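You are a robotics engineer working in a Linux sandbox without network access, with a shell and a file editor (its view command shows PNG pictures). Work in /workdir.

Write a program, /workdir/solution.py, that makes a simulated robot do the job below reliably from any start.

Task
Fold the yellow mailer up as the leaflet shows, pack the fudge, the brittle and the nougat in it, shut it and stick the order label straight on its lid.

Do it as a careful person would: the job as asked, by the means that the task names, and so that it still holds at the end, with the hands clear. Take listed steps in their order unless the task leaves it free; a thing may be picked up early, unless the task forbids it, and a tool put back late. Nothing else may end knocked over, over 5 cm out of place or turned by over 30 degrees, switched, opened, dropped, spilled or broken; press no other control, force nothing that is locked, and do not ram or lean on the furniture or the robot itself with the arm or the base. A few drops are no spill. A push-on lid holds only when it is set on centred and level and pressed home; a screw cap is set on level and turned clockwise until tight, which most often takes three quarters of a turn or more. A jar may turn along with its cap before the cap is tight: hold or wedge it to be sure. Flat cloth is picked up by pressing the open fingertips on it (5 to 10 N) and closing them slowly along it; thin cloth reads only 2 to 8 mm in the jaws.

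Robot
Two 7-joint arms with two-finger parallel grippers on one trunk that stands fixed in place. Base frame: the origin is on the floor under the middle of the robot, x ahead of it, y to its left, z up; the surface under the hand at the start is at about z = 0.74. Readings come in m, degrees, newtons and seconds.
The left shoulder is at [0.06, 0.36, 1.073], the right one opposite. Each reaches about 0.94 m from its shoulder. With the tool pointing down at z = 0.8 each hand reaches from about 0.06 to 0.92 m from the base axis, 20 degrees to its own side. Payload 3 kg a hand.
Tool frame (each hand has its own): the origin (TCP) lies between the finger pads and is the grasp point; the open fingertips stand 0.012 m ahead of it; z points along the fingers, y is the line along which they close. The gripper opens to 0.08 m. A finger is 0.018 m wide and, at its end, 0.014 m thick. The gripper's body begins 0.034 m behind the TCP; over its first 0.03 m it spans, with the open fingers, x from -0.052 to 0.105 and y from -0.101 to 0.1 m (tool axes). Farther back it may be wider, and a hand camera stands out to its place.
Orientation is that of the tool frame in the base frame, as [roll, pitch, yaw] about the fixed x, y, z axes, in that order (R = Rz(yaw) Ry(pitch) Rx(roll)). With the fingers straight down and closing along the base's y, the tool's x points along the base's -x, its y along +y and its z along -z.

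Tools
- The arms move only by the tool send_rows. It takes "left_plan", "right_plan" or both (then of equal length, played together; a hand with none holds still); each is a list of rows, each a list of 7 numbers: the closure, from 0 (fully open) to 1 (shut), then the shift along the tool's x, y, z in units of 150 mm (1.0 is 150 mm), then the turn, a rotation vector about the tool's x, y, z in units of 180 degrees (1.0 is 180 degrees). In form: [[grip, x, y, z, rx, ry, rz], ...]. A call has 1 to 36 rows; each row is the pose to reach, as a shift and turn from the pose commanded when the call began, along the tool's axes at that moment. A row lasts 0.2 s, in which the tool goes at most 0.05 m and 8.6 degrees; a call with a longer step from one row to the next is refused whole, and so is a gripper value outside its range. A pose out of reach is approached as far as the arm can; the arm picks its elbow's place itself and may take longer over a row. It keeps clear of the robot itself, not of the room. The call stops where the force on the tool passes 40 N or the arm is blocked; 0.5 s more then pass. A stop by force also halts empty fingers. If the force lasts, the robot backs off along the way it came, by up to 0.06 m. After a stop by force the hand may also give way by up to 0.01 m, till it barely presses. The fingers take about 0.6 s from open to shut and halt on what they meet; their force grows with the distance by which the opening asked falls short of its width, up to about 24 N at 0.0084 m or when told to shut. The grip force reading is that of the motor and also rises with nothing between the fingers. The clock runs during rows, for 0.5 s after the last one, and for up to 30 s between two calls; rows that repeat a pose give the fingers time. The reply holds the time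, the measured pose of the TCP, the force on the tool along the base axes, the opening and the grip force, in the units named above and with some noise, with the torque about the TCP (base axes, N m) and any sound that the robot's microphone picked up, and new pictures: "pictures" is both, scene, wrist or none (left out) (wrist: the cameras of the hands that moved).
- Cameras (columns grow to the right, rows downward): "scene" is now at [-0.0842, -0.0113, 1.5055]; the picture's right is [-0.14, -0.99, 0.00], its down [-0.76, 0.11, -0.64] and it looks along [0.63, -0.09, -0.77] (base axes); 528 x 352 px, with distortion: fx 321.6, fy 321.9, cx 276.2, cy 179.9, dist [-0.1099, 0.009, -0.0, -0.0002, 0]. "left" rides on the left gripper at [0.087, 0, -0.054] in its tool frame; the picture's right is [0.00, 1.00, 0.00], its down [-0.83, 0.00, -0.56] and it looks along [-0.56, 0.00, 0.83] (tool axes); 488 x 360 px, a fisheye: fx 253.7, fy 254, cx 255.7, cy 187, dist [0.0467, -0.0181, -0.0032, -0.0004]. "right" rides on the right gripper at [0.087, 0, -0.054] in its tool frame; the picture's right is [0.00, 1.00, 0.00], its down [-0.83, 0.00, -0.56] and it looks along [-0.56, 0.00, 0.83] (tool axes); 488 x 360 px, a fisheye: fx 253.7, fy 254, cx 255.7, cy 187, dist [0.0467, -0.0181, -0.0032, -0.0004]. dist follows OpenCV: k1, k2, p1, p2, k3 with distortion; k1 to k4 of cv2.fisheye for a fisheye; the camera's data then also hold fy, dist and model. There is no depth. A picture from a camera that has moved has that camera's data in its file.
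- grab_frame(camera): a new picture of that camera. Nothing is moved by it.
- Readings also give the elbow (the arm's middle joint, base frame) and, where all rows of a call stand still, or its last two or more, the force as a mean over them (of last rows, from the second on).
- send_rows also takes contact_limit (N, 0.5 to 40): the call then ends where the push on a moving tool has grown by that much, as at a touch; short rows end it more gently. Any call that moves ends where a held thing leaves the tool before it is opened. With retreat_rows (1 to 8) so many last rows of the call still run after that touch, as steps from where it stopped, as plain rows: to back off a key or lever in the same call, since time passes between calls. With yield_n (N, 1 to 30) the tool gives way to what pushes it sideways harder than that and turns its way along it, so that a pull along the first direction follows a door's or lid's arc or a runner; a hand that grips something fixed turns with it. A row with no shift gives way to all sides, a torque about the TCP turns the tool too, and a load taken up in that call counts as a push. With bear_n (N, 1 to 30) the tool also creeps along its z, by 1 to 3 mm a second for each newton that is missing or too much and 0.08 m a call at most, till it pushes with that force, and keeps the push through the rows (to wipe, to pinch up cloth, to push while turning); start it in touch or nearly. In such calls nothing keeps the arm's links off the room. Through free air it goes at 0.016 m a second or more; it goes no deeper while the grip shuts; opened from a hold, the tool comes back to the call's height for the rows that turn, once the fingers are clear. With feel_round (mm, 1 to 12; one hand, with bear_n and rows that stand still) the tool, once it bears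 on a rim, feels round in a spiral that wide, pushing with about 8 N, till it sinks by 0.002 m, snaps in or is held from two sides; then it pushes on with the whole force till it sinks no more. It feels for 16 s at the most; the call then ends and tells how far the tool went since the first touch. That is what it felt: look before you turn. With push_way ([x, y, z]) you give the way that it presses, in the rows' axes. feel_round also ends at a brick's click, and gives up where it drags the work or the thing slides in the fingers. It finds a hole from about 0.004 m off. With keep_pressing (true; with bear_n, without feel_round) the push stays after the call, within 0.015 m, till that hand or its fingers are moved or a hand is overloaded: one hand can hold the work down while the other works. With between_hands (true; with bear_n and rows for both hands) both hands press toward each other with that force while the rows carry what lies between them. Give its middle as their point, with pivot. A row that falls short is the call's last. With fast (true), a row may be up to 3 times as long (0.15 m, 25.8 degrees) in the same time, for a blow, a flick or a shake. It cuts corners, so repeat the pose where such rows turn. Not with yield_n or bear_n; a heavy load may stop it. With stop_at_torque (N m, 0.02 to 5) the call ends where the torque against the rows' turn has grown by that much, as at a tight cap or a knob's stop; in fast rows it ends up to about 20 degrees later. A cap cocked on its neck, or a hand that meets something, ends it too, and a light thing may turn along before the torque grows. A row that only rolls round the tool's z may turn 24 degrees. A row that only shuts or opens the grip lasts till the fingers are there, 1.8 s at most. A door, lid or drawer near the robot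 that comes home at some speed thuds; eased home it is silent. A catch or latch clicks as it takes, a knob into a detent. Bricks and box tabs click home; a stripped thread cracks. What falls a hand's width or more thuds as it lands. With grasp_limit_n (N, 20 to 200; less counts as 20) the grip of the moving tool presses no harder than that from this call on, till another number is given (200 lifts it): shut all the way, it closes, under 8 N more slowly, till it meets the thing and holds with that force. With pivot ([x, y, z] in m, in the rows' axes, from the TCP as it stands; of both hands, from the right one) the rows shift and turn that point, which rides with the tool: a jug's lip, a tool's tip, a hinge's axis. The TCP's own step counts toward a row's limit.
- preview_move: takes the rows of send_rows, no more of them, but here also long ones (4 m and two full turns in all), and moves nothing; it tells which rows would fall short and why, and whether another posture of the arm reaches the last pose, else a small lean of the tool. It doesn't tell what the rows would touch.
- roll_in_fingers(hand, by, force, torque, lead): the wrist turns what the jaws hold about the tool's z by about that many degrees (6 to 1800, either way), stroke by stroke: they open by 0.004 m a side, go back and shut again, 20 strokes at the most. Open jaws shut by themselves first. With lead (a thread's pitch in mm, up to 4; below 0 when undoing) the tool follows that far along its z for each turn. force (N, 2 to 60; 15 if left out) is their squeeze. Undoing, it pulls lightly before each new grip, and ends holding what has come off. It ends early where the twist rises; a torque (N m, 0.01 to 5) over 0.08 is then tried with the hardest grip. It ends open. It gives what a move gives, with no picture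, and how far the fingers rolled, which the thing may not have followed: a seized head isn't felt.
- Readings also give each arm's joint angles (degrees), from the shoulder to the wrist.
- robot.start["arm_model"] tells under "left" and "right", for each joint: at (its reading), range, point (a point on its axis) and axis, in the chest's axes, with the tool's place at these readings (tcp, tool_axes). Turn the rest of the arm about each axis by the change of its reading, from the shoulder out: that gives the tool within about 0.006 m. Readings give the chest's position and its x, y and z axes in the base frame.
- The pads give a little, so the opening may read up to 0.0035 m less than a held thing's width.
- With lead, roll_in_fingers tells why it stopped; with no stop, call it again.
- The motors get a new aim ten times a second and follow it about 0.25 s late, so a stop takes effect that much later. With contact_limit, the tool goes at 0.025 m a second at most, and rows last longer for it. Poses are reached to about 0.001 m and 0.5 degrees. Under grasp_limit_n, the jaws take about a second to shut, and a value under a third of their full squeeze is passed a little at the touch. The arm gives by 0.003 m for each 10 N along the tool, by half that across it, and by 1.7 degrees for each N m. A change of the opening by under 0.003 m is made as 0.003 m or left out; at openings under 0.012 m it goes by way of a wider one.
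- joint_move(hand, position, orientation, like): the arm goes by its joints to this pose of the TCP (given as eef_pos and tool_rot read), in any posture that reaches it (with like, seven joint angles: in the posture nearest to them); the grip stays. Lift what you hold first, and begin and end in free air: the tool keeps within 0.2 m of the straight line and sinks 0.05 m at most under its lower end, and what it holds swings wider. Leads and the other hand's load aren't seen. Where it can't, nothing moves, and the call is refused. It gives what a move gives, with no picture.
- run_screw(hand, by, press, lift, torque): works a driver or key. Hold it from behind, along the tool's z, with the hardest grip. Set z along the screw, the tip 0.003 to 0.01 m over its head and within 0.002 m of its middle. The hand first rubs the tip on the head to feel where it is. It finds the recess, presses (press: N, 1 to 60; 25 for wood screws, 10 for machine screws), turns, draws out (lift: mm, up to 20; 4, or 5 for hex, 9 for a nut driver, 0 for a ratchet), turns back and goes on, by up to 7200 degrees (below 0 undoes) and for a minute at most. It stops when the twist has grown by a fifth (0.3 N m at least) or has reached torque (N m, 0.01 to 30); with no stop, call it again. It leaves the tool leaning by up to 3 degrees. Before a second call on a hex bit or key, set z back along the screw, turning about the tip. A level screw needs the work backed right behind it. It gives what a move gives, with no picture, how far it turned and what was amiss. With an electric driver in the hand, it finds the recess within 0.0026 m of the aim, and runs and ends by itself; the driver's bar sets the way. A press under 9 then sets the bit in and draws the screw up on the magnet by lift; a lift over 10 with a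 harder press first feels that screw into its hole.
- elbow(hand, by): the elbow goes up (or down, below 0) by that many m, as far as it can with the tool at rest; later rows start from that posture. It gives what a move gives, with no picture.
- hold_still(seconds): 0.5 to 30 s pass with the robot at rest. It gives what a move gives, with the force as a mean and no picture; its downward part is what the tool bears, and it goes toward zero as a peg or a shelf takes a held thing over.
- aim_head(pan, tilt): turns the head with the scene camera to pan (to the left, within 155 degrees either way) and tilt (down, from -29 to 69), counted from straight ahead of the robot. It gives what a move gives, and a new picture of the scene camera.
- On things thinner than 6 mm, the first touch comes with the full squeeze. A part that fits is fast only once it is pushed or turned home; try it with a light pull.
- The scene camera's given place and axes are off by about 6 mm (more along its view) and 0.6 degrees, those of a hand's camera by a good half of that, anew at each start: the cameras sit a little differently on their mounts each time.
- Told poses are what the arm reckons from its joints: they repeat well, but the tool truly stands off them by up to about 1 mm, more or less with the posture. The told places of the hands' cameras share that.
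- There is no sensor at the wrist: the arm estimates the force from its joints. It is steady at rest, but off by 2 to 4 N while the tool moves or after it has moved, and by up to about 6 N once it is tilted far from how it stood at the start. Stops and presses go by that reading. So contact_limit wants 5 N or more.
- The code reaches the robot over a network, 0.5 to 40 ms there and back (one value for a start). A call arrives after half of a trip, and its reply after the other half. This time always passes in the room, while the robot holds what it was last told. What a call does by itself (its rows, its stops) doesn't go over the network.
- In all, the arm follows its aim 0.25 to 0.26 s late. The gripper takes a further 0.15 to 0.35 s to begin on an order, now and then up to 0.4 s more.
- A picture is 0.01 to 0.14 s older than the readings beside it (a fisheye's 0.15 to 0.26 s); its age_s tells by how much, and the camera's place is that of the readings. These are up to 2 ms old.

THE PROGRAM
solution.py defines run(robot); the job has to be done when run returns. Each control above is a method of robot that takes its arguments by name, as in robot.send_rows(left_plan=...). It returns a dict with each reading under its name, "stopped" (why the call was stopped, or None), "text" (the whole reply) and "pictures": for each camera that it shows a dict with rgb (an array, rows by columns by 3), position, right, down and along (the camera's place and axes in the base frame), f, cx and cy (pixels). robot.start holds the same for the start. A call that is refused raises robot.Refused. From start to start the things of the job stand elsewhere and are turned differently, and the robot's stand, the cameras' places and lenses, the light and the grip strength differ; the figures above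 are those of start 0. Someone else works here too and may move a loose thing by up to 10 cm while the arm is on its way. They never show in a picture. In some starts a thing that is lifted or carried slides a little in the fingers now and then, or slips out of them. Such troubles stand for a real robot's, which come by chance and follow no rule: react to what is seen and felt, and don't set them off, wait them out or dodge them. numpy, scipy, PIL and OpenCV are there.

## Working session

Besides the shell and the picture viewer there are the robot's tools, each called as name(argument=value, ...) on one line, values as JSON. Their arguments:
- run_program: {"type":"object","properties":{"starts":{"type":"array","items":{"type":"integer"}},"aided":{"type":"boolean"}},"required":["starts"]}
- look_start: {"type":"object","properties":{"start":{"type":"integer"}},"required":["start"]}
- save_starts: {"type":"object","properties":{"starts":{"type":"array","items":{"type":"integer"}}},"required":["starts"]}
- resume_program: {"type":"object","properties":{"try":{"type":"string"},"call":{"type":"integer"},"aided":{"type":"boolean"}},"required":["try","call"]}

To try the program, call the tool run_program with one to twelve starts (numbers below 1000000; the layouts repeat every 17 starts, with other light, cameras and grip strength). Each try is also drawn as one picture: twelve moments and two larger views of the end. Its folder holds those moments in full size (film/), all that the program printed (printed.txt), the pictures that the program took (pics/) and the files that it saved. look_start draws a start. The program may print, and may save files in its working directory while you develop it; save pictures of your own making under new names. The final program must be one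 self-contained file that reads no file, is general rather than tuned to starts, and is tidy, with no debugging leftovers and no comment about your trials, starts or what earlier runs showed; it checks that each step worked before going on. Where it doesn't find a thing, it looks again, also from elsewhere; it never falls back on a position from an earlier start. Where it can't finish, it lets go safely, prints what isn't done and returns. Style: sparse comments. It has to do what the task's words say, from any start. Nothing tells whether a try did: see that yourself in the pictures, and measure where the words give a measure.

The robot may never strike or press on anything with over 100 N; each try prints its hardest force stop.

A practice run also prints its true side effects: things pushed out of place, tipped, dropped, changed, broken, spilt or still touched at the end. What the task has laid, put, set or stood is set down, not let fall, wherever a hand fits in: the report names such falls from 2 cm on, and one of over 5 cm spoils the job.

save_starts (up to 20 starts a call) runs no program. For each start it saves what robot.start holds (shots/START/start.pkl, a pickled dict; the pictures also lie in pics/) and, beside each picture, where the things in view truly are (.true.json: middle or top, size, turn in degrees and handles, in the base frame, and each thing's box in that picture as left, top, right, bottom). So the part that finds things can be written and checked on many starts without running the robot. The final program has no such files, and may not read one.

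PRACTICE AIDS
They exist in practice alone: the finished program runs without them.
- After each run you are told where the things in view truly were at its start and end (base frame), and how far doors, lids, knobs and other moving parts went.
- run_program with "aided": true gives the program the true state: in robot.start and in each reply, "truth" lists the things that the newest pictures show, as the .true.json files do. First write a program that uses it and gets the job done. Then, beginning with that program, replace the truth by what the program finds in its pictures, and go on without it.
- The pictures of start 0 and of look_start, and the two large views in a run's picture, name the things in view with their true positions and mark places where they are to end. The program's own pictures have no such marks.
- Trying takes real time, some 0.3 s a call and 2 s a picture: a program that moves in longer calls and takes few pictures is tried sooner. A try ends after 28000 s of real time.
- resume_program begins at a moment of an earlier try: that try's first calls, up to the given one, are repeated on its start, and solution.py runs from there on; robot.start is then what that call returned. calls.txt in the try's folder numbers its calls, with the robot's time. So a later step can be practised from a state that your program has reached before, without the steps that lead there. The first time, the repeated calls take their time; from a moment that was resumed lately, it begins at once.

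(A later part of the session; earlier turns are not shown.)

look_start(start=4)

```text
time_s: 0.0
left_eef_pos: [0.4447, 0.3822, 0.9833]
left_tool_rot: [180.0, 0.0, -179.9]
left_contact_force: [0.0, 0.0, 0.0]
left_ft_torque: [0.0, 0.0, 0.0]
left_finger_gap: 0.08
left_grip_force: 0.1
left_joint angles: [-5.8, -21.0, 2.6, 155.0, 1.3, 46.1, -4.2]
left_elbow: [0.0242, 0.3529, 1.398]
right_eef_pos: [0.536, -0.1141, 0.9854]
right_tool_rot: [180.0, 0.0, -180.0]
right_contact_force: [0.0, 0.0, 0.0]
right_ft_torque: [0.0, 0.0, 0.0]
right_finger_gap: 0.08
right_grip_force: 0.1
right_joint angles: [22.6, 4.0, 4.7, 127.1, -0.4, 48.9, 27.6]
right_elbow: [0.153, -0.3141, 1.383]
chest position: [-0.0, 0.0, 1.0729]
chest axes: [[1.0, 0.0, 0.0], [0.0, 1.0, 0.0], [0.0, 0.0, 1.0]]
head pan, tilt: [4.2, 49.0]
pictures: runs/002_start4/pics/000_scene.png, runs/002_start4/pics/000_right.png, runs/002_start4/pics/000_left.png
```

```bash
cd /workdir; mkdir -p dev; cat > dev/lib0.py <<'E'
import numpy as np, cv2, json, pickle
from scipy.spatial.transform import Rotation as Rot

def rpy(a): return Rot.from_euler('xyz', a, degrees=True).as_matrix()
def rot(axis, deg): 
    a=np.array(axis,float); return Rot.from_rotvec(a/np.linalg.norm(a)*np.radians(deg)).as_matrix()
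DOWN=np.diag([-1.,1,-1])
class Bot:
    def __init__(s, robot):
        s.r=robot; s.last=robot.start; s.cmd={}; s.grip={}
        for h in ('left','right'):
            s.cmd[h]=s.pose(h); s.grip[h]=0.0 if s.last[h+'_finger_gap']>0.078 else 1.0
    def pose(s,h): return np.array(s.last[h+'_eef_pos']), rpy(s.last[h+'_tool_rot'])
    def path(s,h,way,step=0.045,turn=8.0):
        p0,R0=s.cmd[h]; g0=s.grip[h]; out=[]
        for w in way:
            p1=np.array(w[0],float) if w[0] is not None else p0; R1=w[1] if len(w)>1 and w[1] is not None else R0
            g1=w[2] if len(w)>2 else g0
            rv=Rot.from_matrix(R0.T@R1).as_rotvec()
            n=max(1,int(np.ceil(max(np.linalg.norm(p1-p0)/step,np.degrees(np.linalg.norm(rv))/turn))))
            for i in range(1,n+1): out.append((p0+(p1-p0)*i/n,R0@Rot.from_rotvec(rv*i/n).as_matrix(),g1))
            p0,R0,g0=p1,R1,g1
        return out
    def play(s,paths,**kw):
        n=max(len(p) for p in paths.values())
        paths={h:p+[p[-1]]*(n-len(p)) for h,p in paths.items()}
        pics=kw.pop('pictures',None)
        for i in range(0,n,36):
            a={}
            for h,P in paths.items():
                p0,R0=s.cmd[h]
                a[h+'_plan']=[[float(g)]+list(map(float,R0.T@(p-p0)/0.15))+list(map(float,Rot.from_matrix(R0.T@R).as_rotvec()/np.pi)) for p,R,g in P[i:i+36]]
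            if pics and i+36>=n: a['pictures']=pics
            s.last=s.r.send_rows(**a,**kw)
            for h,P in paths.items():
                e=P[i:i+36][-1]; s.grip[h]=e[2]
                s.cmd[h]=s.pose(h) if s.last['stopped'] else (e[0],e[1])
            if s.last['stopped']: print('STOP',s.last['stopped']); break
        return s.last
    def go(s,h,*way,step=0.045,turn=8.0,**kw): return s.play({h:s.path(h,way,step,turn)},**kw)
    def show(s,tag=''):
        L=s.last
        print(tag,'t',L['time_s'],*[f"| {h[0]} {L[h+'_eef_pos']} {L[h+'_tool_rot']} F{L[h+'_contact_force']} gap {L[h+'_finger_gap']}" for h in ('left','right')])
E
cat > dev/e1.py <<'E'
def run(robot):
    b=Bot(robot)
    print([x for x in dir(robot) if not x.startswith('_')])
    R=rot([0,1,0],-36)@DOWN
    cam=np.array([0.087,0,-0.054])
    for y,z,x in [(0.344,0.97,0.50),(0.46,0.97,0.615),(0.344,0.97,0.615),(0.23,0.97,0.615),(0.23,0.89,0.59),(0.344,0.89,0.59),(0.46,0.89,0.59)]:
        r=b.go('left',(np.array([x,y,z])-R@cam,R),pictures='wrist'); b.show()
    print(r['text']); print(r.keys())
    b.go('left',([0.45,0.35,1.0],DOWN))
    R=rot([0,1,0],34)@DOWN
    for c in [(0.56,0,1.10),(0.513,-0.006,0.95),(0.45,-0.12,0.90),(0.68,0.03,0.92)]:
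        r=b.go('right',(np.array(c)-R@cam,R),pictures='wrist'); b.show()
    r=robot.grab_frame(camera='scene'); print(r['text']); print(json.dumps(r.get('truth')))
E
cat dev/lib0.py dev/e1.py > solution.py
```

```text
(no output)
```

run_program(starts=[13], aided=true)

```text
start 13: the program ran to its end; ended at 18 s after 13 calls; force stops 0; side effects: none; picture: runs/003_start13/film.png
truly, at the start (base frame, m): yellow mailer middle [0.513, -0.006, 0.741], turned -80.0 degrees; fudge middle [0.341, 0.352, 0.748], turned -143.0 degrees; yellow mailer inside top [0.517, -0.006, 0.743], turned -80.0 degrees; brittle middle [0.439, 0.277, 0.748], turned 96.0 degrees; nougat middle [0.618, 0.277, 0.748], turned 159.0 degrees; order label middle [0.351, -0.399, 0.815], turned -67.0 degrees; yellow mailer left inner wall middle [0.48, 0.184, 0.741], turned to 0.0 degrees (shut 90.0, open 0.0); yellow mailer left wall top middle [0.485, 0.152, 0.741], turned to 0.0 degrees (shut 90.0, open 0.0); yellow mailer left outer wall middle [0.491, 0.12, 0.741], turned to -0.0 degrees (shut 90.0, open 0.0); yellow mailer right inner wall middle [0.546, -0.197, 0.741], turned to 0.0 degrees (shut 90.0, open 0.0); yellow mailer left back ear middle [0.578, 0.128, 0.741], turned to 0.0 degrees (shut 90.0, open 0.0); yellow mailer right wall top middle [0.54, -0.165, 0.741], turned to 0.0 degrees (shut 90.0, open 0.0); yellow mailer right back ear middle [0.619, -0.111, 0.741], turned to 0.0 degrees (shut 90.0, open 0.0); leaflet middle [0.803, 0.344, 0.873], turned -89.0 degrees; yellow mailer right outer wall middle [0.534, -0.133, 0.741], turned to -0.0 degrees (shut 90.0, open 0.0); yellow mailer left front ear middle [0.406, 0.098, 0.741], turned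 to -0.0 degrees (shut 90.0, open 0.0)
truly, at the end (base frame, m): yellow mailer middle [0.513, -0.006, 0.741], turned -80.0 degrees; fudge middle [0.341, 0.352, 0.748], turned -143.0 degrees; yellow mailer inside top [0.517, -0.006, 0.743], turned -80.0 degrees; brittle middle [0.439, 0.277, 0.748], turned 96.0 degrees; nougat middle [0.618, 0.277, 0.748], turned 159.0 degrees; order label middle [0.351, -0.399, 0.815], turned -67.0 degrees; yellow mailer lid middle [0.686, 0.023, 0.741], turned to -0.0 degrees (shut 90.0, open 0.0); yellow mailer back wall middle [0.6, 0.009, 0.741], turned to -0.0 degrees (shut 90.0, open 0.0); yellow mailer right lid wing middle [0.705, -0.084, 0.741], turned to 0.0 degrees (shut 90.0, open 0.0); yellow mailer right back ear middle [0.619, -0.111, 0.741], turned to 0.0 degrees (shut 90.0, open 0.0); yellow mailer tuck flap middle [0.768, 0.038, 0.741], turned to -0.0 degrees (shut 90.0, open 0.0); yellow mailer left lid wing middle [0.668, 0.131, 0.741], turned to 0.0 degrees (shut 90.0, open 0.0); yellow mailer left back ear middle [0.578, 0.128, 0.741], turned to 0.0 degrees (shut 90.0, open 0.0); yellow mailer right outer wall middle [0.534, -0.133, 0.741], turned to -0.0 degrees (shut 90.0, open 0.0); yellow mailer right wall top middle [0.54, -0.165, 0.741], turned to 0.0 degrees (shut 90.0, open 0.0); yellow mailer left outer wall middle [0.491, 0.12, 0.741], turned to -0.0 degrees (shut 90.0, open 0.0)
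truly, parts that move: yellow mailer left inner wall turns from 90 (shut) to 0 (open) degrees: 0 at the start, 0 to 0 on the way, 0 at the end; yellow mailer left wall top turns from 90 (shut) to 0 (open) degrees: 0 at the start, 0 to 0 on the way, 0 at the end; yellow mailer left outer wall turns from 90 (shut) to 0 (open) degrees: -0 at the start, -0 to -0 on the way, -0 at the end; yellow mailer right inner wall turns from 90 (shut) to 0 (open) degrees: 0 at the start, 0 to 0 on the way, 0 at the end; yellow mailer left back ear turns from 90 (shut) to 0 (open) degrees: 0 at the start, 0 to 0 on the way, 0 at the end; yellow mailer right wall top turns from 90 (shut) to 0 (open) degrees: 0 at the start, 0 to 0 on the way, 0 at the end; yellow mailer right back ear turns from 90 (shut) to 0 (open) degrees: 0 at the start, 0 to 0 on the way, 0 at the end; yellow mailer right outer wall turns from 90 (shut) to 0 (open) degrees: -0 at the start, -0 to -0 on the way, -0 at the end
0}, {"name": "brittle", "centre": [0.439, 0.277, 0.748], "size": [0.07, 0.04, 0.017], "yaw": 96.0, "tilt": 0, "foot_top_z": [0.74, 0.757]}, {"name": "nougat", "centre": [0.618, 0.277, 0.748], "size": [0.066, 0.04, 0.017], "yaw": 159.0, "tilt": 0, "foot_top_z": [0.74, 0.757]}, {"name": "order label", "centre": [0.351, -0.399, 0.815], "size": [0.056, 0.08, 0.0], "yaw": -67.0, "tilt": 0, "foot_top_z": [0.815, 0.816]}, {"name": "yellow mailer lid", "centre": [0.686, 0.023, 0.741], "moves": "turns", "axis": [0.17, -0.99, 0.0], "pivot": [0.629, 0.014, 0.741], "now": -0.0, "shut_open": [90.0, 0.0]}, {"name": "yellow mailer back wall", "centre": [0.6, 0.009, 0.741], "moves": "turns", "axis": [0.17, -0.99, 0.0], "pivot": [0.571, 0.004, 0.741], "now": -0.0, "shut_open": [90.0, 0.0]}, {"name": "yellow mailer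 right lid wing", "centre": [0.705, -0.084, 0.741], "handles": [[0.721, -0.101, 0.741]], "moves": "turns", "axis": [-0.99, -0.17, 0.0], "pivot": [0.699, -0.063, 0.741], "now": 0.0, "shut_open": [90.0, 0.0]}, {"name": "yellow mailer right back ear", "centre": [0.619, -0.111, 0.741], "handles": [[0.619, -0.132, 0.741]], "moves": "turns", "axis": [-0.99, -0.17, 0.0], "pivot": [0.617, -0.085, 0.741], "now": 0.0, "shut_open": [90.0, 0.0]}, {"name": "yellow mailer tuck flap", "centre": [0.768, 0.038, 0.741], "handles": [[0.785, 0.041, 0.741]], "moves": "turns", "axis": [0.17, -0.99, 0.0], "pivot": [0.742, 0.033, 0.741], "now": -0.0, "shut_open": [90.0, 0.0]}, {"name": "yellow mailer left lid wing", "centre": [0.668, 0.131, 0.741], "handles": [[0.677, 0.153, 0.741]], "moves": "turns", "axis": [0.99, 0.17, 0.0], "pivot": [0.669, 0.109, 0.741], "now": 0.0, "shut_open": [90.0, 0.0]}, {"name": "yellow mailer left back ear", "centre": [0.578, 0.128, 0.741], "handles": [[0.571, 0.148, 0.741]], "moves": "turns", "axis": [0.99, 0.17, 0.0], "pivot": [0.584, 0.102, 0.741], "now": 0.0, "shut_open": [90.0, 0.0]}, {"name": "yellow mailer right outer wall", "centre": [0.534, -0.133, 0.741], "moves": "turns", "axis": [-0.99, -0.17, 0.0], "pivot": [0.529, -0.103, 0.741], "now": -0.0, "shut_open": [90.0, 0.0]}, {"name": "yellow mailer right wall top", "centre": [0.54, -0.165, 0.741], "moves": "turns", "axis": [-0.99, -0.17, 0.0], "pivot": [0.539, -0.161, 0.741], "now": 0.0, "shut_open": [90.0, 0.0]}, {"name": "yellow mailer left outer wall", "centre": [0.491, 0.12, 0.741], "moves": "turns", "axis": [0.99, 0.17, 0.0], "pivot": [0.496, 0.09, 0.741], "now": -0.0, "shut_open": [90.0, 0.0]}]
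```

```bash
cd /workdir/runs/003_start13; ls . pics film; cut -c1-600 printed.txt; cat calls.txt | cut -c1-200; python3 -c "
from PIL import Image
import glob
f=sorted(glob.glob('pics/*left.png'))[-7:]
W=Image.new('RGB',(488*3*3//2,360*3))
for k,i in enumerate([1,2,3,6,5,4]):
    W.paste(Image.open(f[i]).rotate(180).resize((732,540),Image.LANCZOS),((k%3)*732,(k//3)*540))
W.save('/workdir/v/a.png')
Image.open(f[0]).rotate(180).resize((488*3,360*3),Image.LANCZOS).save('/workdir/v/b.png')
"
```

```text
.:
calls.txt
film
film.png
pics
printed.txt
solution.py

film:
00_0s.png
01_0s.png
02_6s.png
03_6s.png
04_11s.png
05_11s.png
06_18s.png
07_18s.png
08_18s.png
09_18s.png
10_18s.png
11_18s.png

pics:
000_left.json
000_left.png
000_right.json
000_right.png
000_scene.json
000_scene.png
001_left.json
001_left.png
002_left.json
002_left.png
003_left.json
003_left.png
004_left.json
004_left.png
006_left.json
006_left.png
007_left.json
007_left.png
008_left.json
008_left.png
011_right.json
011_right.png
012_right.json
012_right.png
013_right.json
013_right.png
014_right.json
014_right.png
016_scene.json
016_scene.png
['Refused', 'start']
 t 2.0 | l [0.6028, 0.3444, 0.9783] [-180.0, 35.9, -179.9] F[0.0, 0.4, 2.5] gap 0.08 | r [0.6421, -0.2359, 1.0846] [180.0, -0.1, 179.9] F[-0.9, 0.1, 0.0] gap 0.08
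 t 3.4 | l [0.7164, 0.4605, 0.9786] [180.0, 36.0, -179.9] F[0.2, -0.6, 3.1] gap 0.08 | r [0.6418, -0.2358, 1.0849] [180.0, 0.0, 179.9] F[-1.3, 0.0, 0.5] gap 0.08
 t 4.5 | l [0.7168, 0.3446, 0.9781] [179.8, 36.1, -179.8] F[0.9, -0.2, 2.7] gap 0.08 | r [0.642, -0.236, 1.0846] [180.0, -0.1, 179.9] F[-1.3, -0.1, 0.4] gap 0.08
 t 5.7 | l [0.7169, 0.2309, 0.9776] [179.7, 36.1, -179.8] F[0.0, 0.1, 2.8] gap 0.08 | r [0.6421, -0.2357, 1.0846] [180.0, -0.1, 179.9] F[-1.5, 0.2, 0.4] gap 0.08
 t 6.6 | l [0.692, 0.2297, 0.8983] [180.0, 36.3, -179.9] F[1.3, -0.3, 3.2] gap 0.08 | r [0.6419, -0.2355, 1.0847] [180.0, -0.1, -180.0] F[-1.2, -0.3, 0.6] gap 0.08
 t 7.8 | l [0.6925, 0.3438, 0.8974] [179.9, 36.1, 180.0] F[0.0, -1.3, 1.7] gap 0.08 | r [0.6422, -0.236, 1.0845] [180.0, -0.1, 179.9] F[-0.8, -0.5, 0.1] gap 0.08
 t 8.9 | l [0.6924, 0.4594, 0.8979] [179.8, 36.1, 179.9] F[1.0, 0.1, 2.4] gap 0.08 | r [0.6423, -0.236, 1.0844] [180.0, -0.1, 179.9] F[-0.5, -1.2, -0.1] gap 0.08
time_s: 8.9
left_eef_pos: [0.6924, 0.4594, 0.8979]
left_tool_rot: [179.8, 36.1, 179.9]
left_contact_force: [1.0, 0.1, 2.4]
left_ft_torque: [0.16, 0.45, 0.22]
left_finger_gap: 0.08
left_grip_force: 0.1
left_joint angles: [-28.6, 27.4, 11.0, 123.8, -53.7, -8.3, 35.1]
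left_elbow: [0.2584, 0.45, 1.3161]
right_eef_pos: [0.6423, -0.236, 1.0844]
right_tool_rot: [180.0, -0.1, 179.9]
right_contact_force: [-0.5, -1.2, -0.1]
right_ft_torque: [0.25, 0.06, 0.22]
right_finger_gap: 0.08
right_grip_force: 0.1
right_joint angles: [7.6, 7.7, 4.7, 106.8, -0.7, 65.6, 12.6]
right_elbow: [0.1822, -0.337, 1.375]
left joints allow a turn about the tool's z of: [260.0, -200.0]
chest position: [-0.0001, -0.0003, 1.0732]
chest axes: [[1.0, 0.0, 0.0], [0.0, 1.0, 0.0002], [0.0, -0.0002, 1.0]]
head pan, tilt: [-3.5, 55.1]
dict_keys(['stopped', 'text', 'time_s', 'left_eef_pos', 'left_tool_rot', 'left_contact_force', 'left_ft_torque', 'left_finger_gap', 'left_grip_force', 'left_joint angles', 'left_elbow', 'right_eef_pos', 'right_tool_rot', 'right_contact_force', 'right_ft_torque', 'right_finger_gap', 'right_grip_force', 'right_joint angles', 'right_elbow', "left joints allow a turn about the tool's z of", 'chest position', 'chest axes', 'head pan, tilt', 'truth', 'pictures'])
 t 13.0 | l [0.45, 0.3498, 1.0002] [179.9, 0.3, -179.9] F[1.3, -0.1, 0.6] gap 0.08 | r [0.6011, 0.0001, 1.0063] [-179.8, -34.1, 180.0] F[-0.1, -1.1, 0.6] gap 0.08
 t 14.4 | l [0.4502, 0.35, 1.0001] [179.9, 0.2, -179.9] F[1.2, 0.0, 0.7] gap 0.08 | r [0.5547, -0.0058, 0.8561] [-180.0, -34.2, -179.9] F[0.5, -0.6, 0.9] gap 0.08
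 t 15.7 | l [0.4501, 0.3501, 1.0001] [180.0, 0.2, -179.9] F[1.6, 0.1, 0.3] gap 0.08 | r [0.4918, -0.1196, 0.8068] [179.8, -34.1, -179.9] F[-0.1, -0.9, 1.2] gap 0.08
 t 18.0 | l [0.4501, 0.35, 1.0001] [179.9, 0.2, -179.9] F[1.9, 0.1, 0.2] gap 0.08 | r [0.6578, -0.0115, 0.8209] [180.0, -34.0, -179.9] F[0.1, 0.4, 1.7] gap 0.08
taken
[{"name": "yellow mailer", "centre": [0.513, -0.006, 0.741], "size": [0.196, 0.118, 0.003], "yaw": -80.0, "tilt": 0, "foot_top_z": [0.74, 0.743]}, {"name": "fudge", "centre": [0.341, 0.352, 0.748], "size": [0.074, 0.04, 0.017], "yaw": -143.0, "tilt": 0, "foot_top_z": [0.74, 0.757]}, {"name": "yellow mailer inside", "top": [0.517, -0.006, 0.743], "size": [0.152, 0.091], "yaw": -80.0}, {"name": "brittle", "centre": [0.439, 0.277, 0.748], "size": [0.07, 0.04, 0.017], "yaw": 96.0, "tilt": 0, "foot_top_z": [0.74, 0.757]}, {"name": "nougat", "centre": [0.618, 0.277, 0.748], "size": [0.066, 0.04, 0.0
1 2.0 s send_rows
2 3.4 s send_rows
3 4.5 s send_rows
4 5.7 s send_rows
5 6.6 s send_rows
6 7.8 s send_rows
7 8.9 s send_rows
8 11.2 s send_rows
9 13.0 s send_rows
10 14.4 s send_rows
11 15.7 s send_rows
12 18.0 s send_rows
13 18.0 s grab_frame
```

View /workdir/v/a.png

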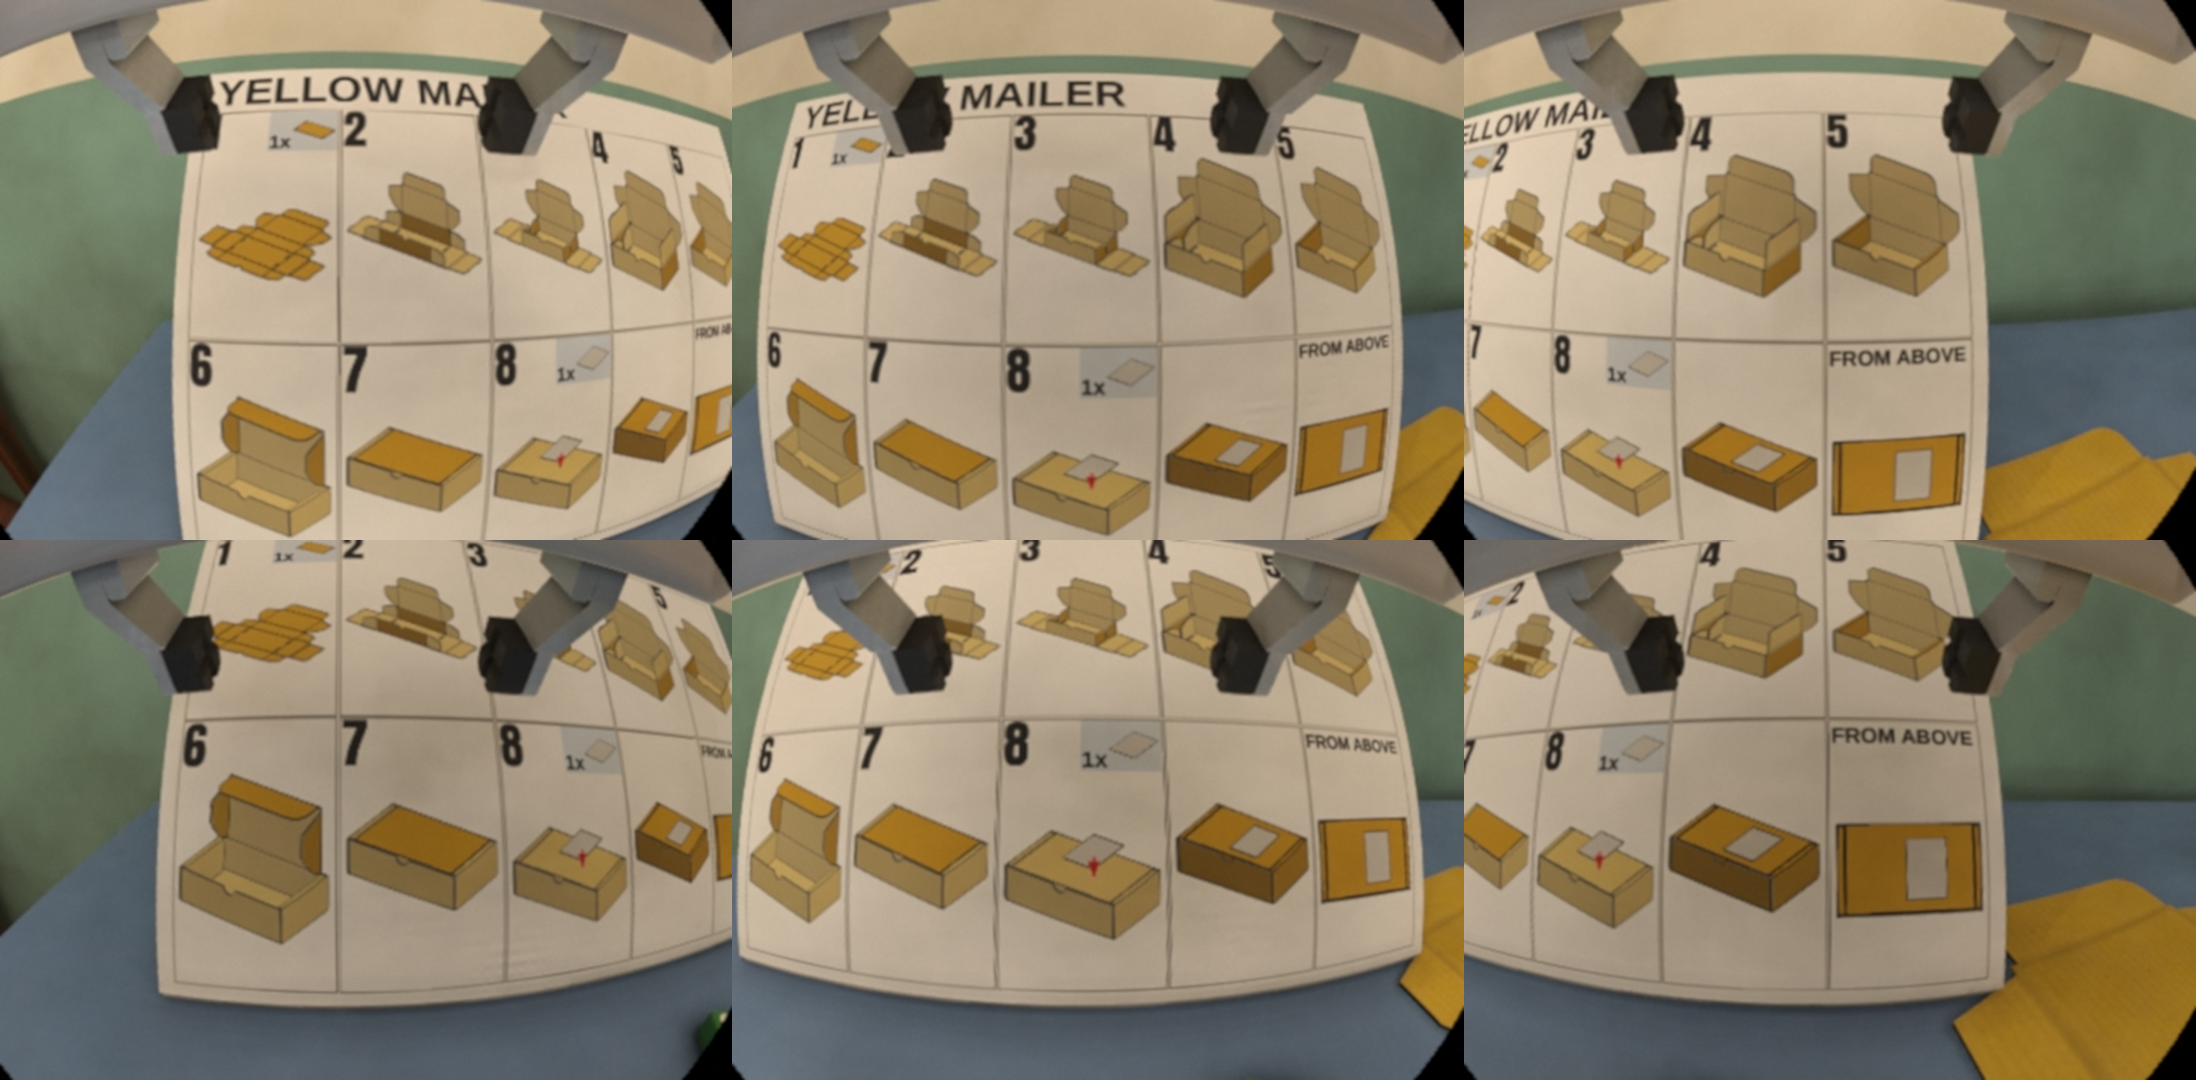

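```bash
cd /workdir; cat > dev/vis.py <<'E'
import numpy as np, cv2, json
from PIL import Image
def load(p):
    c=json.load(open(p[:-4]+'.json')); c['rgb']=np.array(Image.open(p).convert('RGB')); return c
def project(c,P):
    d=np.asarray(P,float)-np.array(c['position']); x=d@np.array(c['right']); y=d@np.array(c['down']); z=d@np.array(c['along']); k=c['dist']
    if c['model']=='fisheye':
        r=np.hypot(x,y)+1e-12; t=np.arctan2(r,z); td=t*(1+k[0]*t**2+k[1]*t**4+k[2]*t**6+k[3]*t**8)
        u,v=x/r*td,y/r*td; bad=t>1.25
    else:
        a,b=x/z,y/z; r2=a*a+b*b; s=1+k[0]*r2+k[1]*r2**2+k[4]*r2**3
        u=a*s+2*k[2]*a*b+k[3]*(r2+2*a*a); v=b*s+k[2]*(r2+2*b*b)+2*k[3]*a*b; bad=(z<=0)|(r2>2)
    return np.stack([np.where(bad,-99,c['f']*u+c['cx']),np.where(bad,-99,c['fy']*v+c['cy'])],-1)
def rect(c,o,yaw,ur,vr,z,res):
    a=np.radians(yaw); U=np.array([np.cos(a),np.sin(a),0]); V=np.array([-np.sin(a),np.cos(a),0])
    u=np.arange(ur[0],ur[1],res); v=np.arange(vr[1],vr[0],-res)
    P=np.array([o[0],o[1],z])+u[None,:,None]*U+v[:,None,None]*V
    q=project(c,P).astype(np.float32)
    return cv2.remap(c['rgb'],q[...,0],q[...,1],cv2.INTER_CUBIC)
def grid(im,ur,vr,res,st=0.02):
    im=im.copy(); ov=im.copy()
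    for u in np.arange(np.ceil(ur[0]/st)*st,ur[1],st):
        x=int(round((u-ur[0])/res)); cv2.line(ov,(x,0),(x,im.shape[0]),(255,255,255),1); cv2.putText(im,f'{u*1000:.0f}',(x-10,12),0,0.4,(255,255,255)); cv2.putText(ov,f'{u*1000:.0f}',(x-10,12),0,0.4,(255,255,255))
    for v in np.arange(np.ceil(vr[0]/st)*st,vr[1],st):
        y=int(round((vr[1]-v)/res)); cv2.line(ov,(0,y),(im.shape[1],y),(255,255,255),1); cv2.putText(im,f'{v*1000:.0f}',(0,y),0,0.4,(255,255,255)); cv2.putText(ov,f'{v*1000:.0f}',(0,y),0,0.4,(255,255,255))
    return cv2.addWeighted(im,0.75,ov,0.25,0)
E
cd dev; python3 - <<'E'
from vis import *
ur,vr=(-0.24,0.24),(-0.14,0.31)
c=load('../runs/003_start13/pics/011_right.png')
Image.fromarray(grid(rect(c,(0.513,-0.006),-80.1,ur,vr,0.7425,0.00033),ur,vr,0.00033)).save('../v/a.png')
W=Image.new('RGB',(732*3,540))
for k,i in enumerate([12,13,14]): W.paste(Image.open(f'../runs/003_start13/pics/0{i}_right.png').resize((732,540),Image.LANCZOS),(732*k,0))
W.save('../v/b.png')
E
```

```text
(no output)
```

View /workdir/v/a.png

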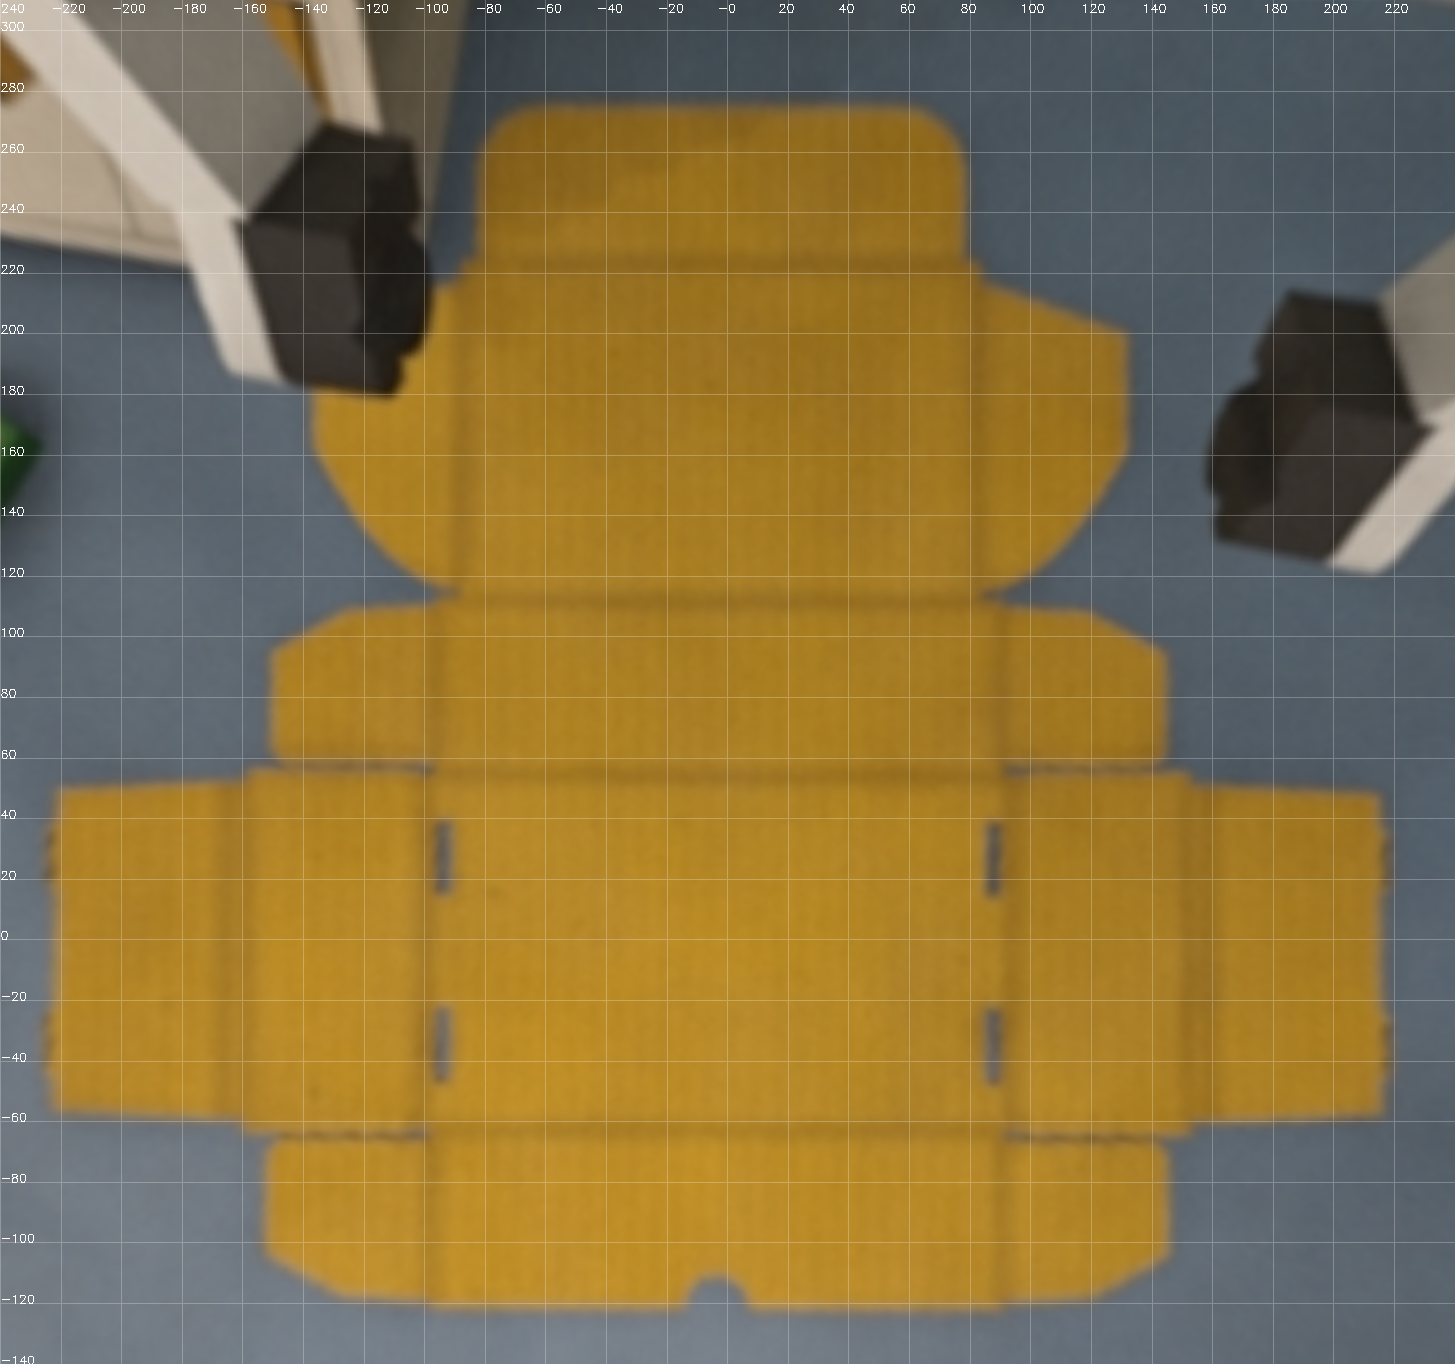

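View /workdir/v/b.png

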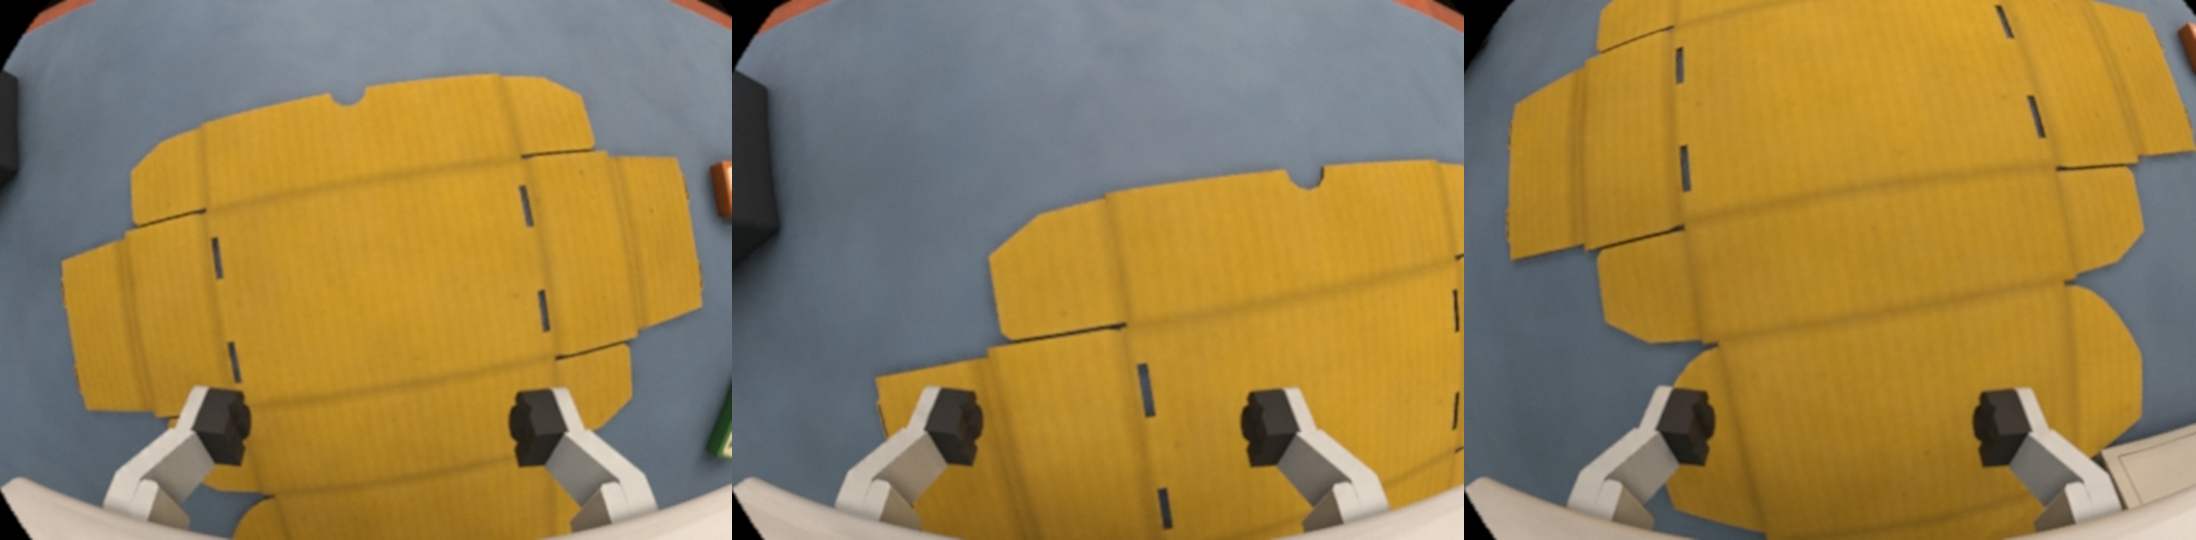

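```bash
cd /workdir; cat > dev/e2.py <<'E'
def run(robot):
    b=Bot(robot)
    cam=np.array([0.087,0,-0.054])
    # left camera looks along -y at the right hand
    b.go('right',([0.5,-0.15,1.0],DOWN,1.0))
    R=rot([0,0,1],-90)@rot([0,1,0],-55.7)@DOWN
    b.go('left',(np.array([0.5,0.13,0.96])-R@cam,R),pictures='wrist'); b.show()
    b.go('right',([0.5,-0.07,0.96],DOWN,1.0)); robot.grab_frame(camera='left')
    b.go('right',([0.5,-0.09,0.96],rot([0,0,1],90)@DOWN,1.0)); robot.grab_frame(camera='left')
    b.go('right',([0.5,-0.09,0.96],rot([0,0,1],90)@DOWN,0.0),(None,),(None,),(None,)); robot.grab_frame(camera='left')
    b.go('left',([0.5,0.35,1.05],DOWN))
    b.go('right',([0.62,-0.2,0.85],DOWN,1.0))
    for ax,angs in (([1,0,0],[0,5,10,20,30,40]),([0,1,0],[5,10,20,30,45,60,70]),):
        for a in angs:
            R=rot(ax,a)@DOWN
            if ax[1]: R=rot([0,0,1],-90)@R
            b.go('right',([0.62,-0.2,0.80],R),([0.62,-0.2,0.77],R))
            b.go('right',([0.62,-0.2,0.735],R),step=0.003,contact_limit=7)
            r=robot.hold_still(seconds=0.5); b.last=r; print(ax,a,r['right_eef_pos'],r['right_tool_rot'],r['right_contact_force'],r['right_ft_torque'])
            b.go('right',([0.62,-0.2,0.80],R))
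    print([ (t['name'],t.get('now')) for t in r['truth']])
E
cat dev/lib0.py dev/e2.py > solution.py
```

```text
(no output)
```

run_program(starts=[1], aided=true)

```text
start 1: the program ran to its end; ended at 84 s after 62 calls; force stops 1, the hardest at 40 N; side effects: none; picture: runs/004_start1/film.png
truly, at the start (base frame, m): yellow mailer middle [0.448, 0.045, 0.741], turned -98.0 degrees; fudge middle [0.524, 0.357, 0.748], turned -118.0 degrees; yellow mailer inside top [0.452, 0.044, 0.743], turned -98.0 degrees; brittle middle [0.658, 0.246, 0.748], turned -119.0 degrees; nougat middle [0.367, 0.327, 0.748], turned 128.0 degrees; order label middle [0.411, -0.335, 0.815], turned -90.0 degrees; yellow mailer left inner wall middle [0.474, 0.236, 0.741], turned to 0.0 degrees (shut 90.0, open 0.0); yellow mailer left wall top middle [0.47, 0.204, 0.741], turned to 0.0 degrees (shut 90.0, open 0.0); yellow mailer left outer wall middle [0.466, 0.172, 0.741], turned to -0.0 degrees (shut 90.0, open 0.0); yellow mailer left back ear middle [0.551, 0.153, 0.741], turned to 0.0 degrees (shut 90.0, open 0.0); yellow mailer right lid wing middle [0.609, -0.087, 0.741], turned to 0.0 degrees (shut 90.0, open 0.0); yellow mailer right back ear middle [0.519, -0.087, 0.741], turned to 0.0 degrees (shut 90.0, open 0.0); yellow mailer left front ear middle [0.378, 0.176, 0.741], turned to -0.0 degrees (shut 90.0, open 0.0); yellow mailer lid middle [0.622, 0.021, 0.741], turned to -0.0 degrees (shut 90.0, open 0.0); yellow mailer left lid wing middle [0.638, 0.129, 0.741], turned to 0.0 degrees (shut 90.0, open 0.0); yellow mailer tuck flap middle [0.705, 0.01, 0.741], turned to -0.0 degrees (shut 90.0, open 0.0)
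truly, at the end (base frame, m): yellow mailer middle [0.448, 0.045, 0.741], turned -98.0 degrees; fudge middle [0.524, 0.357, 0.748], turned -118.0 degrees; yellow mailer inside top [0.452, 0.044, 0.743], turned -98.0 degrees; brittle middle [0.658, 0.246, 0.748], turned -119.0 degrees; nougat middle [0.367, 0.327, 0.748], turned 128.0 degrees; order label middle [0.411, -0.335, 0.815], turned -90.0 degrees; yellow mailer right lid wing middle [0.609, -0.087, 0.741], turned to 0.0 degrees (shut 90.0, open 0.0); yellow mailer right back ear middle [0.519, -0.087, 0.741], turned to 0.0 degrees (shut 90.0, open 0.0); label feeder middle [0.454, -0.335, 0.777], turned -90.0 degrees; yellow mailer right inner wall middle [0.423, -0.147, 0.741], turned to 0.0 degrees (shut 90.0, open 0.0); yellow mailer right wall top middle [0.427, -0.115, 0.741], turned to 0.0 degrees (shut 90.0, open 0.0); yellow mailer lid middle [0.622, 0.021, 0.741], turned to -0.0 degrees (shut 90.0, open 0.0); yellow mailer right outer wall middle [0.431, -0.082, 0.741], turned to -0.0 degrees (shut 90.0, open 0.0); yellow mailer tuck flap middle [0.705, 0.01, 0.741], turned to -0.0 degrees (shut 90.0, open 0.0); yellow mailer back wall middle [0.536, 0.033, 0.741], turned to -0.0 degrees (shut 90.0, open 0.0); yellow mailer right front ear middle [0.346, -0.063, 0.741], turned to -0.0 degrees (shut 90.0, open 0.0)
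truly, parts that move: yellow mailer left inner wall turns from 90 (shut) to 0 (open) degrees: 0 at the start, 0 to 0 on the way, 0 at the end; yellow mailer left wall top turns from 90 (shut) to 0 (open) degrees: 0 at the start, 0 to 0 on the way, 0 at the end; yellow mailer left outer wall turns from 90 (shut) to 0 (open) degrees: -0 at the start, -0 to -0 on the way, -0 at the end; yellow mailer left back ear turns from 90 (shut) to 0 (open) degrees: 0 at the start, 0 to 0 on the way, 0 at the end; yellow mailer right lid wing turns from 90 (shut) to 0 (open) degrees: 0 at the start, 0 to 0 on the way, 0 at the end; yellow mailer right back ear turns from 90 (shut) to 0 (open) degrees: 0 at the start, 0 to 0 on the way, 0 at the end; yellow mailer left front ear turns from 90 (shut) to 0 (open) degrees: -0 at the start, -0 to -0 on the way, -0 at the end; yellow mailer lid turns from 90 (shut) to 0 (open) degrees: -0 at the start, -0 to -0 on the way, -0 at the end
 row 8 (right hand): the force on the tool changed by as much as was asked; the commanded pose now lies on the row's line, as far along as the tool got
[0, 1, 0] 5 [0.6201, -0.199, 0.7534] [-180.0, -6.0, 90.1] [0.6, -0.3, -0.5] [0.07, -0.05, 0.08]
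STOP stopped in row 8 (right hand): the force on the tool changed by as much as was asked; the commanded pose now lies on the row's line, as far along as the tool got
[0, 1, 0] 10 [0.6199, -0.2002, 0.7538] [180.0, -9.9, 89.8] [0.7, -2.3, -1.0] [0.35, 0.03, 0.1]
STOP stopped in row 8 (right hand): the force on the tool changed by as much as was asked; the commanded pose now lies on the row's line, as far along as the tool got
[0, 1, 0] 20 [0.6198, -0.1997, 0.7547] [180.0, -20.5, 90.4] [-0.2, -1.9, -2.1] [0.24, -0.12, 0.08]
STOP stopped in row 7 (right hand): the force on the tool changed by as much as was asked; the commanded pose now lies on the row's line, as far along as the tool got
[0, 1, 0] 30 [0.6198, -0.2003, 0.7551] [-180.0, -29.7, 89.9] [-0.3, -1.5, -0.2] [0.12, -0.05, 0.19]
STOP stopped in row 7 (right hand): the force on the tool changed by as much as was asked; the commanded pose now lies on the row's line, as far along as the tool got
[0, 1, 0] 45 [0.6204, -0.1993, 0.7549] [179.8, -44.9, 90.0] [0.8, -1.6, 0.5] [0.19, 0.11, 0.26]
STOP stopped in row 5 (right hand): the force on the tool changed by as much as was asked; the commanded pose now lies on the row's line, as far along as the tool got
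[0, 1, 0] 60 [0.6201, -0.2006, 0.7626] [-179.9, -60.0, 89.8] [2.2, -3.2, 1.1] [0.25, 0.04, 0.29]
STOP stopped in row 3 (right hand): the force on the tool passed its limit at 40 N (the readings are from after the stop); the commanded pose is now the measured one
STOP stopped in row 2 (right hand): the force on the tool changed by as much as was asked; the commanded pose now lies on the row's line, as far along as the tool got
[0, 1, 0] 70 [0.6196, -0.1997, 0.7737] [-178.9, -70.2, 89.3] [1.4, -2.3, -1.7] [0.46, 0.09, 0.23]
[('yellow mailer', None), ('fudge', None), ('yellow mailer inside', None), ('brittle', None), ('nougat', None), ('order label', None), ('yellow mailer right lid wing', 0.0), ('yellow mailer right back ear', 0.0), ('yellow mailer right inner wall', 0.0), ('label feeder', None), ('yellow mailer right wall top', 0.0), ('yellow mailer lid', -0.0), ('yellow mailer right outer wall', -0.0), ('yellow mailer tuck flap', -0.0), ('yellow mailer back wall', -0.0), ('yellow mailer right front ear', -0.0)]
```

```bash
cd /workdir; cd $(ls -d runs/* | tail -1); cat printed.txt | cut -c1-250; python3 -c "
from PIL import Image
import glob
f=sorted(glob.glob('pics/*left.png'))[-3:]
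W=Image.new('RGB',(660*3,720))
for k,i in enumerate(f):
    W.paste(Image.open(i).rotate(180).crop((122,10,342,250)).resize((660,720),Image.LANCZOS),(k*660,0))
W.save('/workdir/v/a.png')"
```

```text
 t 4.6 | l [0.5001, 0.0357, 1.0012] [-180.0, 55.8, 89.8] F[-0.6, 2.0, -2.5] gap 0.08 | r [0.4998, -0.1504, 1.0002] [-180.0, 0.0, 180.0] F[-1.3, -1.5, -1.4] gap 0.0
STOP stopped in row 9 (right hand): the force on the tool changed by as much as was asked; the commanded pose now lies on the row's line, as far along as the tool got
[1, 0, 0] 0 [0.6195, -0.2002, 0.7525] [-180.0, -0.1, 179.9] [0.8, -4.1, -0.8] [0.34, -0.04, 0.08]
STOP stopped in row 8 (right hand): the force on the tool changed by as much as was asked; the commanded pose now lies on the row's line, as far along as the tool got
[1, 0, 0] 5 [0.6195, -0.1997, 0.7535] [175.3, 0.0, 179.9] [0.0, -2.0, -1.4] [0.25, -0.12, 0.17]
STOP stopped in row 7 (right hand): the force on the tool changed by as much as was asked; the commanded pose now lies on the row's line, as far along as the tool got
[1, 0, 0] 10 [0.6202, -0.2, 0.7546] [169.6, 0.3, -179.8] [2.4, -2.5, 0.2] [0.15, 0.25, 0.19]
STOP stopped in row 7 (right hand): the force on the tool changed by as much as was asked; the commanded pose now lies on the row's line, as far along as the tool got
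[1, 0, 0] 20 [0.6197, -0.1998, 0.7562] [160.4, -0.2, -179.9] [1.9, -0.8, 2.0] [-0.05, 0.14, 0.17]
STOP stopped in row 6 (right hand): the force on the tool changed by as much as was asked; the commanded pose now lies on the row's line, as far along as the tool got
[1, 0, 0] 30 [0.6199, -0.2005, 0.7575] [150.0, 0.0, -179.9] [0.8, -4.3, -1.1] [0.4, 0.08, 0.1]
STOP stopped in row 2 (right hand): the force on the tool changed by as much as was asked; the commanded pose now lies on the row's line, as far along as the tool got
[1, 0, 0] 40 [0.6208, -0.2009, 0.7731] [140.3, 0.3, 179.6] [1.0, -4.5, 4.4] [-0.12, 0.03, 0.09]
STOP stopped in row 8 (right hand): the force on the tool changed by as much as was asked; the commanded pose now lies on the row's line, as far along as the tool got
[0, 1, 0] 5 [0.6201, -0.199, 0.7534] [-180.0, -6.0, 90.1] [0.6, -0.3, -0.5] [0.07, -0.05, 0.08]
STOP stopped in row 8 (right hand): the force on the tool changed by as much as was asked; the commanded pose now lies on the row's line, as far along as the tool got
[0, 1, 0] 10 [0.6199, -0.2002, 0.7538] [180.0, -9.9, 89.8] [0.7, -2.3, -1.0] [0.35, 0.03, 0.1]
STOP stopped in row 8 (right hand): the force on the tool changed by as much as was asked; the commanded pose now lies on the row's line, as far along as the tool got
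[0, 1, 0] 20 [0.6198, -0.1997, 0.7547] [180.0, -20.5, 90.4] [-0.2, -1.9, -2.1] [0.24, -0.12, 0.08]
STOP stopped in row 7 (right hand): the force on the tool changed by as much as was asked; the commanded pose now lies on the row's line, as far along as the tool got
[0, 1, 0] 30 [0.6198, -0.2003, 0.7551] [-180.0, -29.7, 89.9] [-0.3, -1.5, -0.2] [0.12, -0.05, 0.19]
STOP stopped in row 7 (right hand): the force on the tool changed by as much as was asked; the commanded pose now lies on the row's line, as far along as the tool got
[0, 1, 0] 45 [0.6204, -0.1993, 0.7549] [179.8, -44.9, 90.0] [0.8, -1.6, 0.5] [0.19, 0.11, 0.26]
STOP stopped in row 5 (right hand): the force on the tool changed by as much as was asked; the commanded pose now lies on the row's line, as far along as the tool got
[0, 1, 0] 60 [0.6201, -0.2006, 0.7626] [-179.9, -60.0, 89.8] [2.2, -3.2, 1.1] [0.25, 0.04, 0.29]
STOP stopped in row 3 (right hand): the force on the tool passed its limit at 40 N (the readings are from after the stop); the commanded pose is now the measured one
STOP stopped in row 2 (right hand): the force on the tool changed by as much as was asked; the commanded pose now lies on the row's line, as far along as the tool got
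[0, 1, 0] 70 [0.6196, -0.1997, 0.7737] [-178.9, -70.2, 89.3] [1.4, -2.3, -1.7] [0.46, 0.09, 0.23]
[('yellow mailer', None), ('fudge', None), ('yellow mailer inside', None), ('brittle', None), ('nougat', None), ('order label', None), ('yellow mailer right lid wing', 0.0), ('yellow mailer right back ear', 0.0), ('yellow mailer right inner wall', 0.
```

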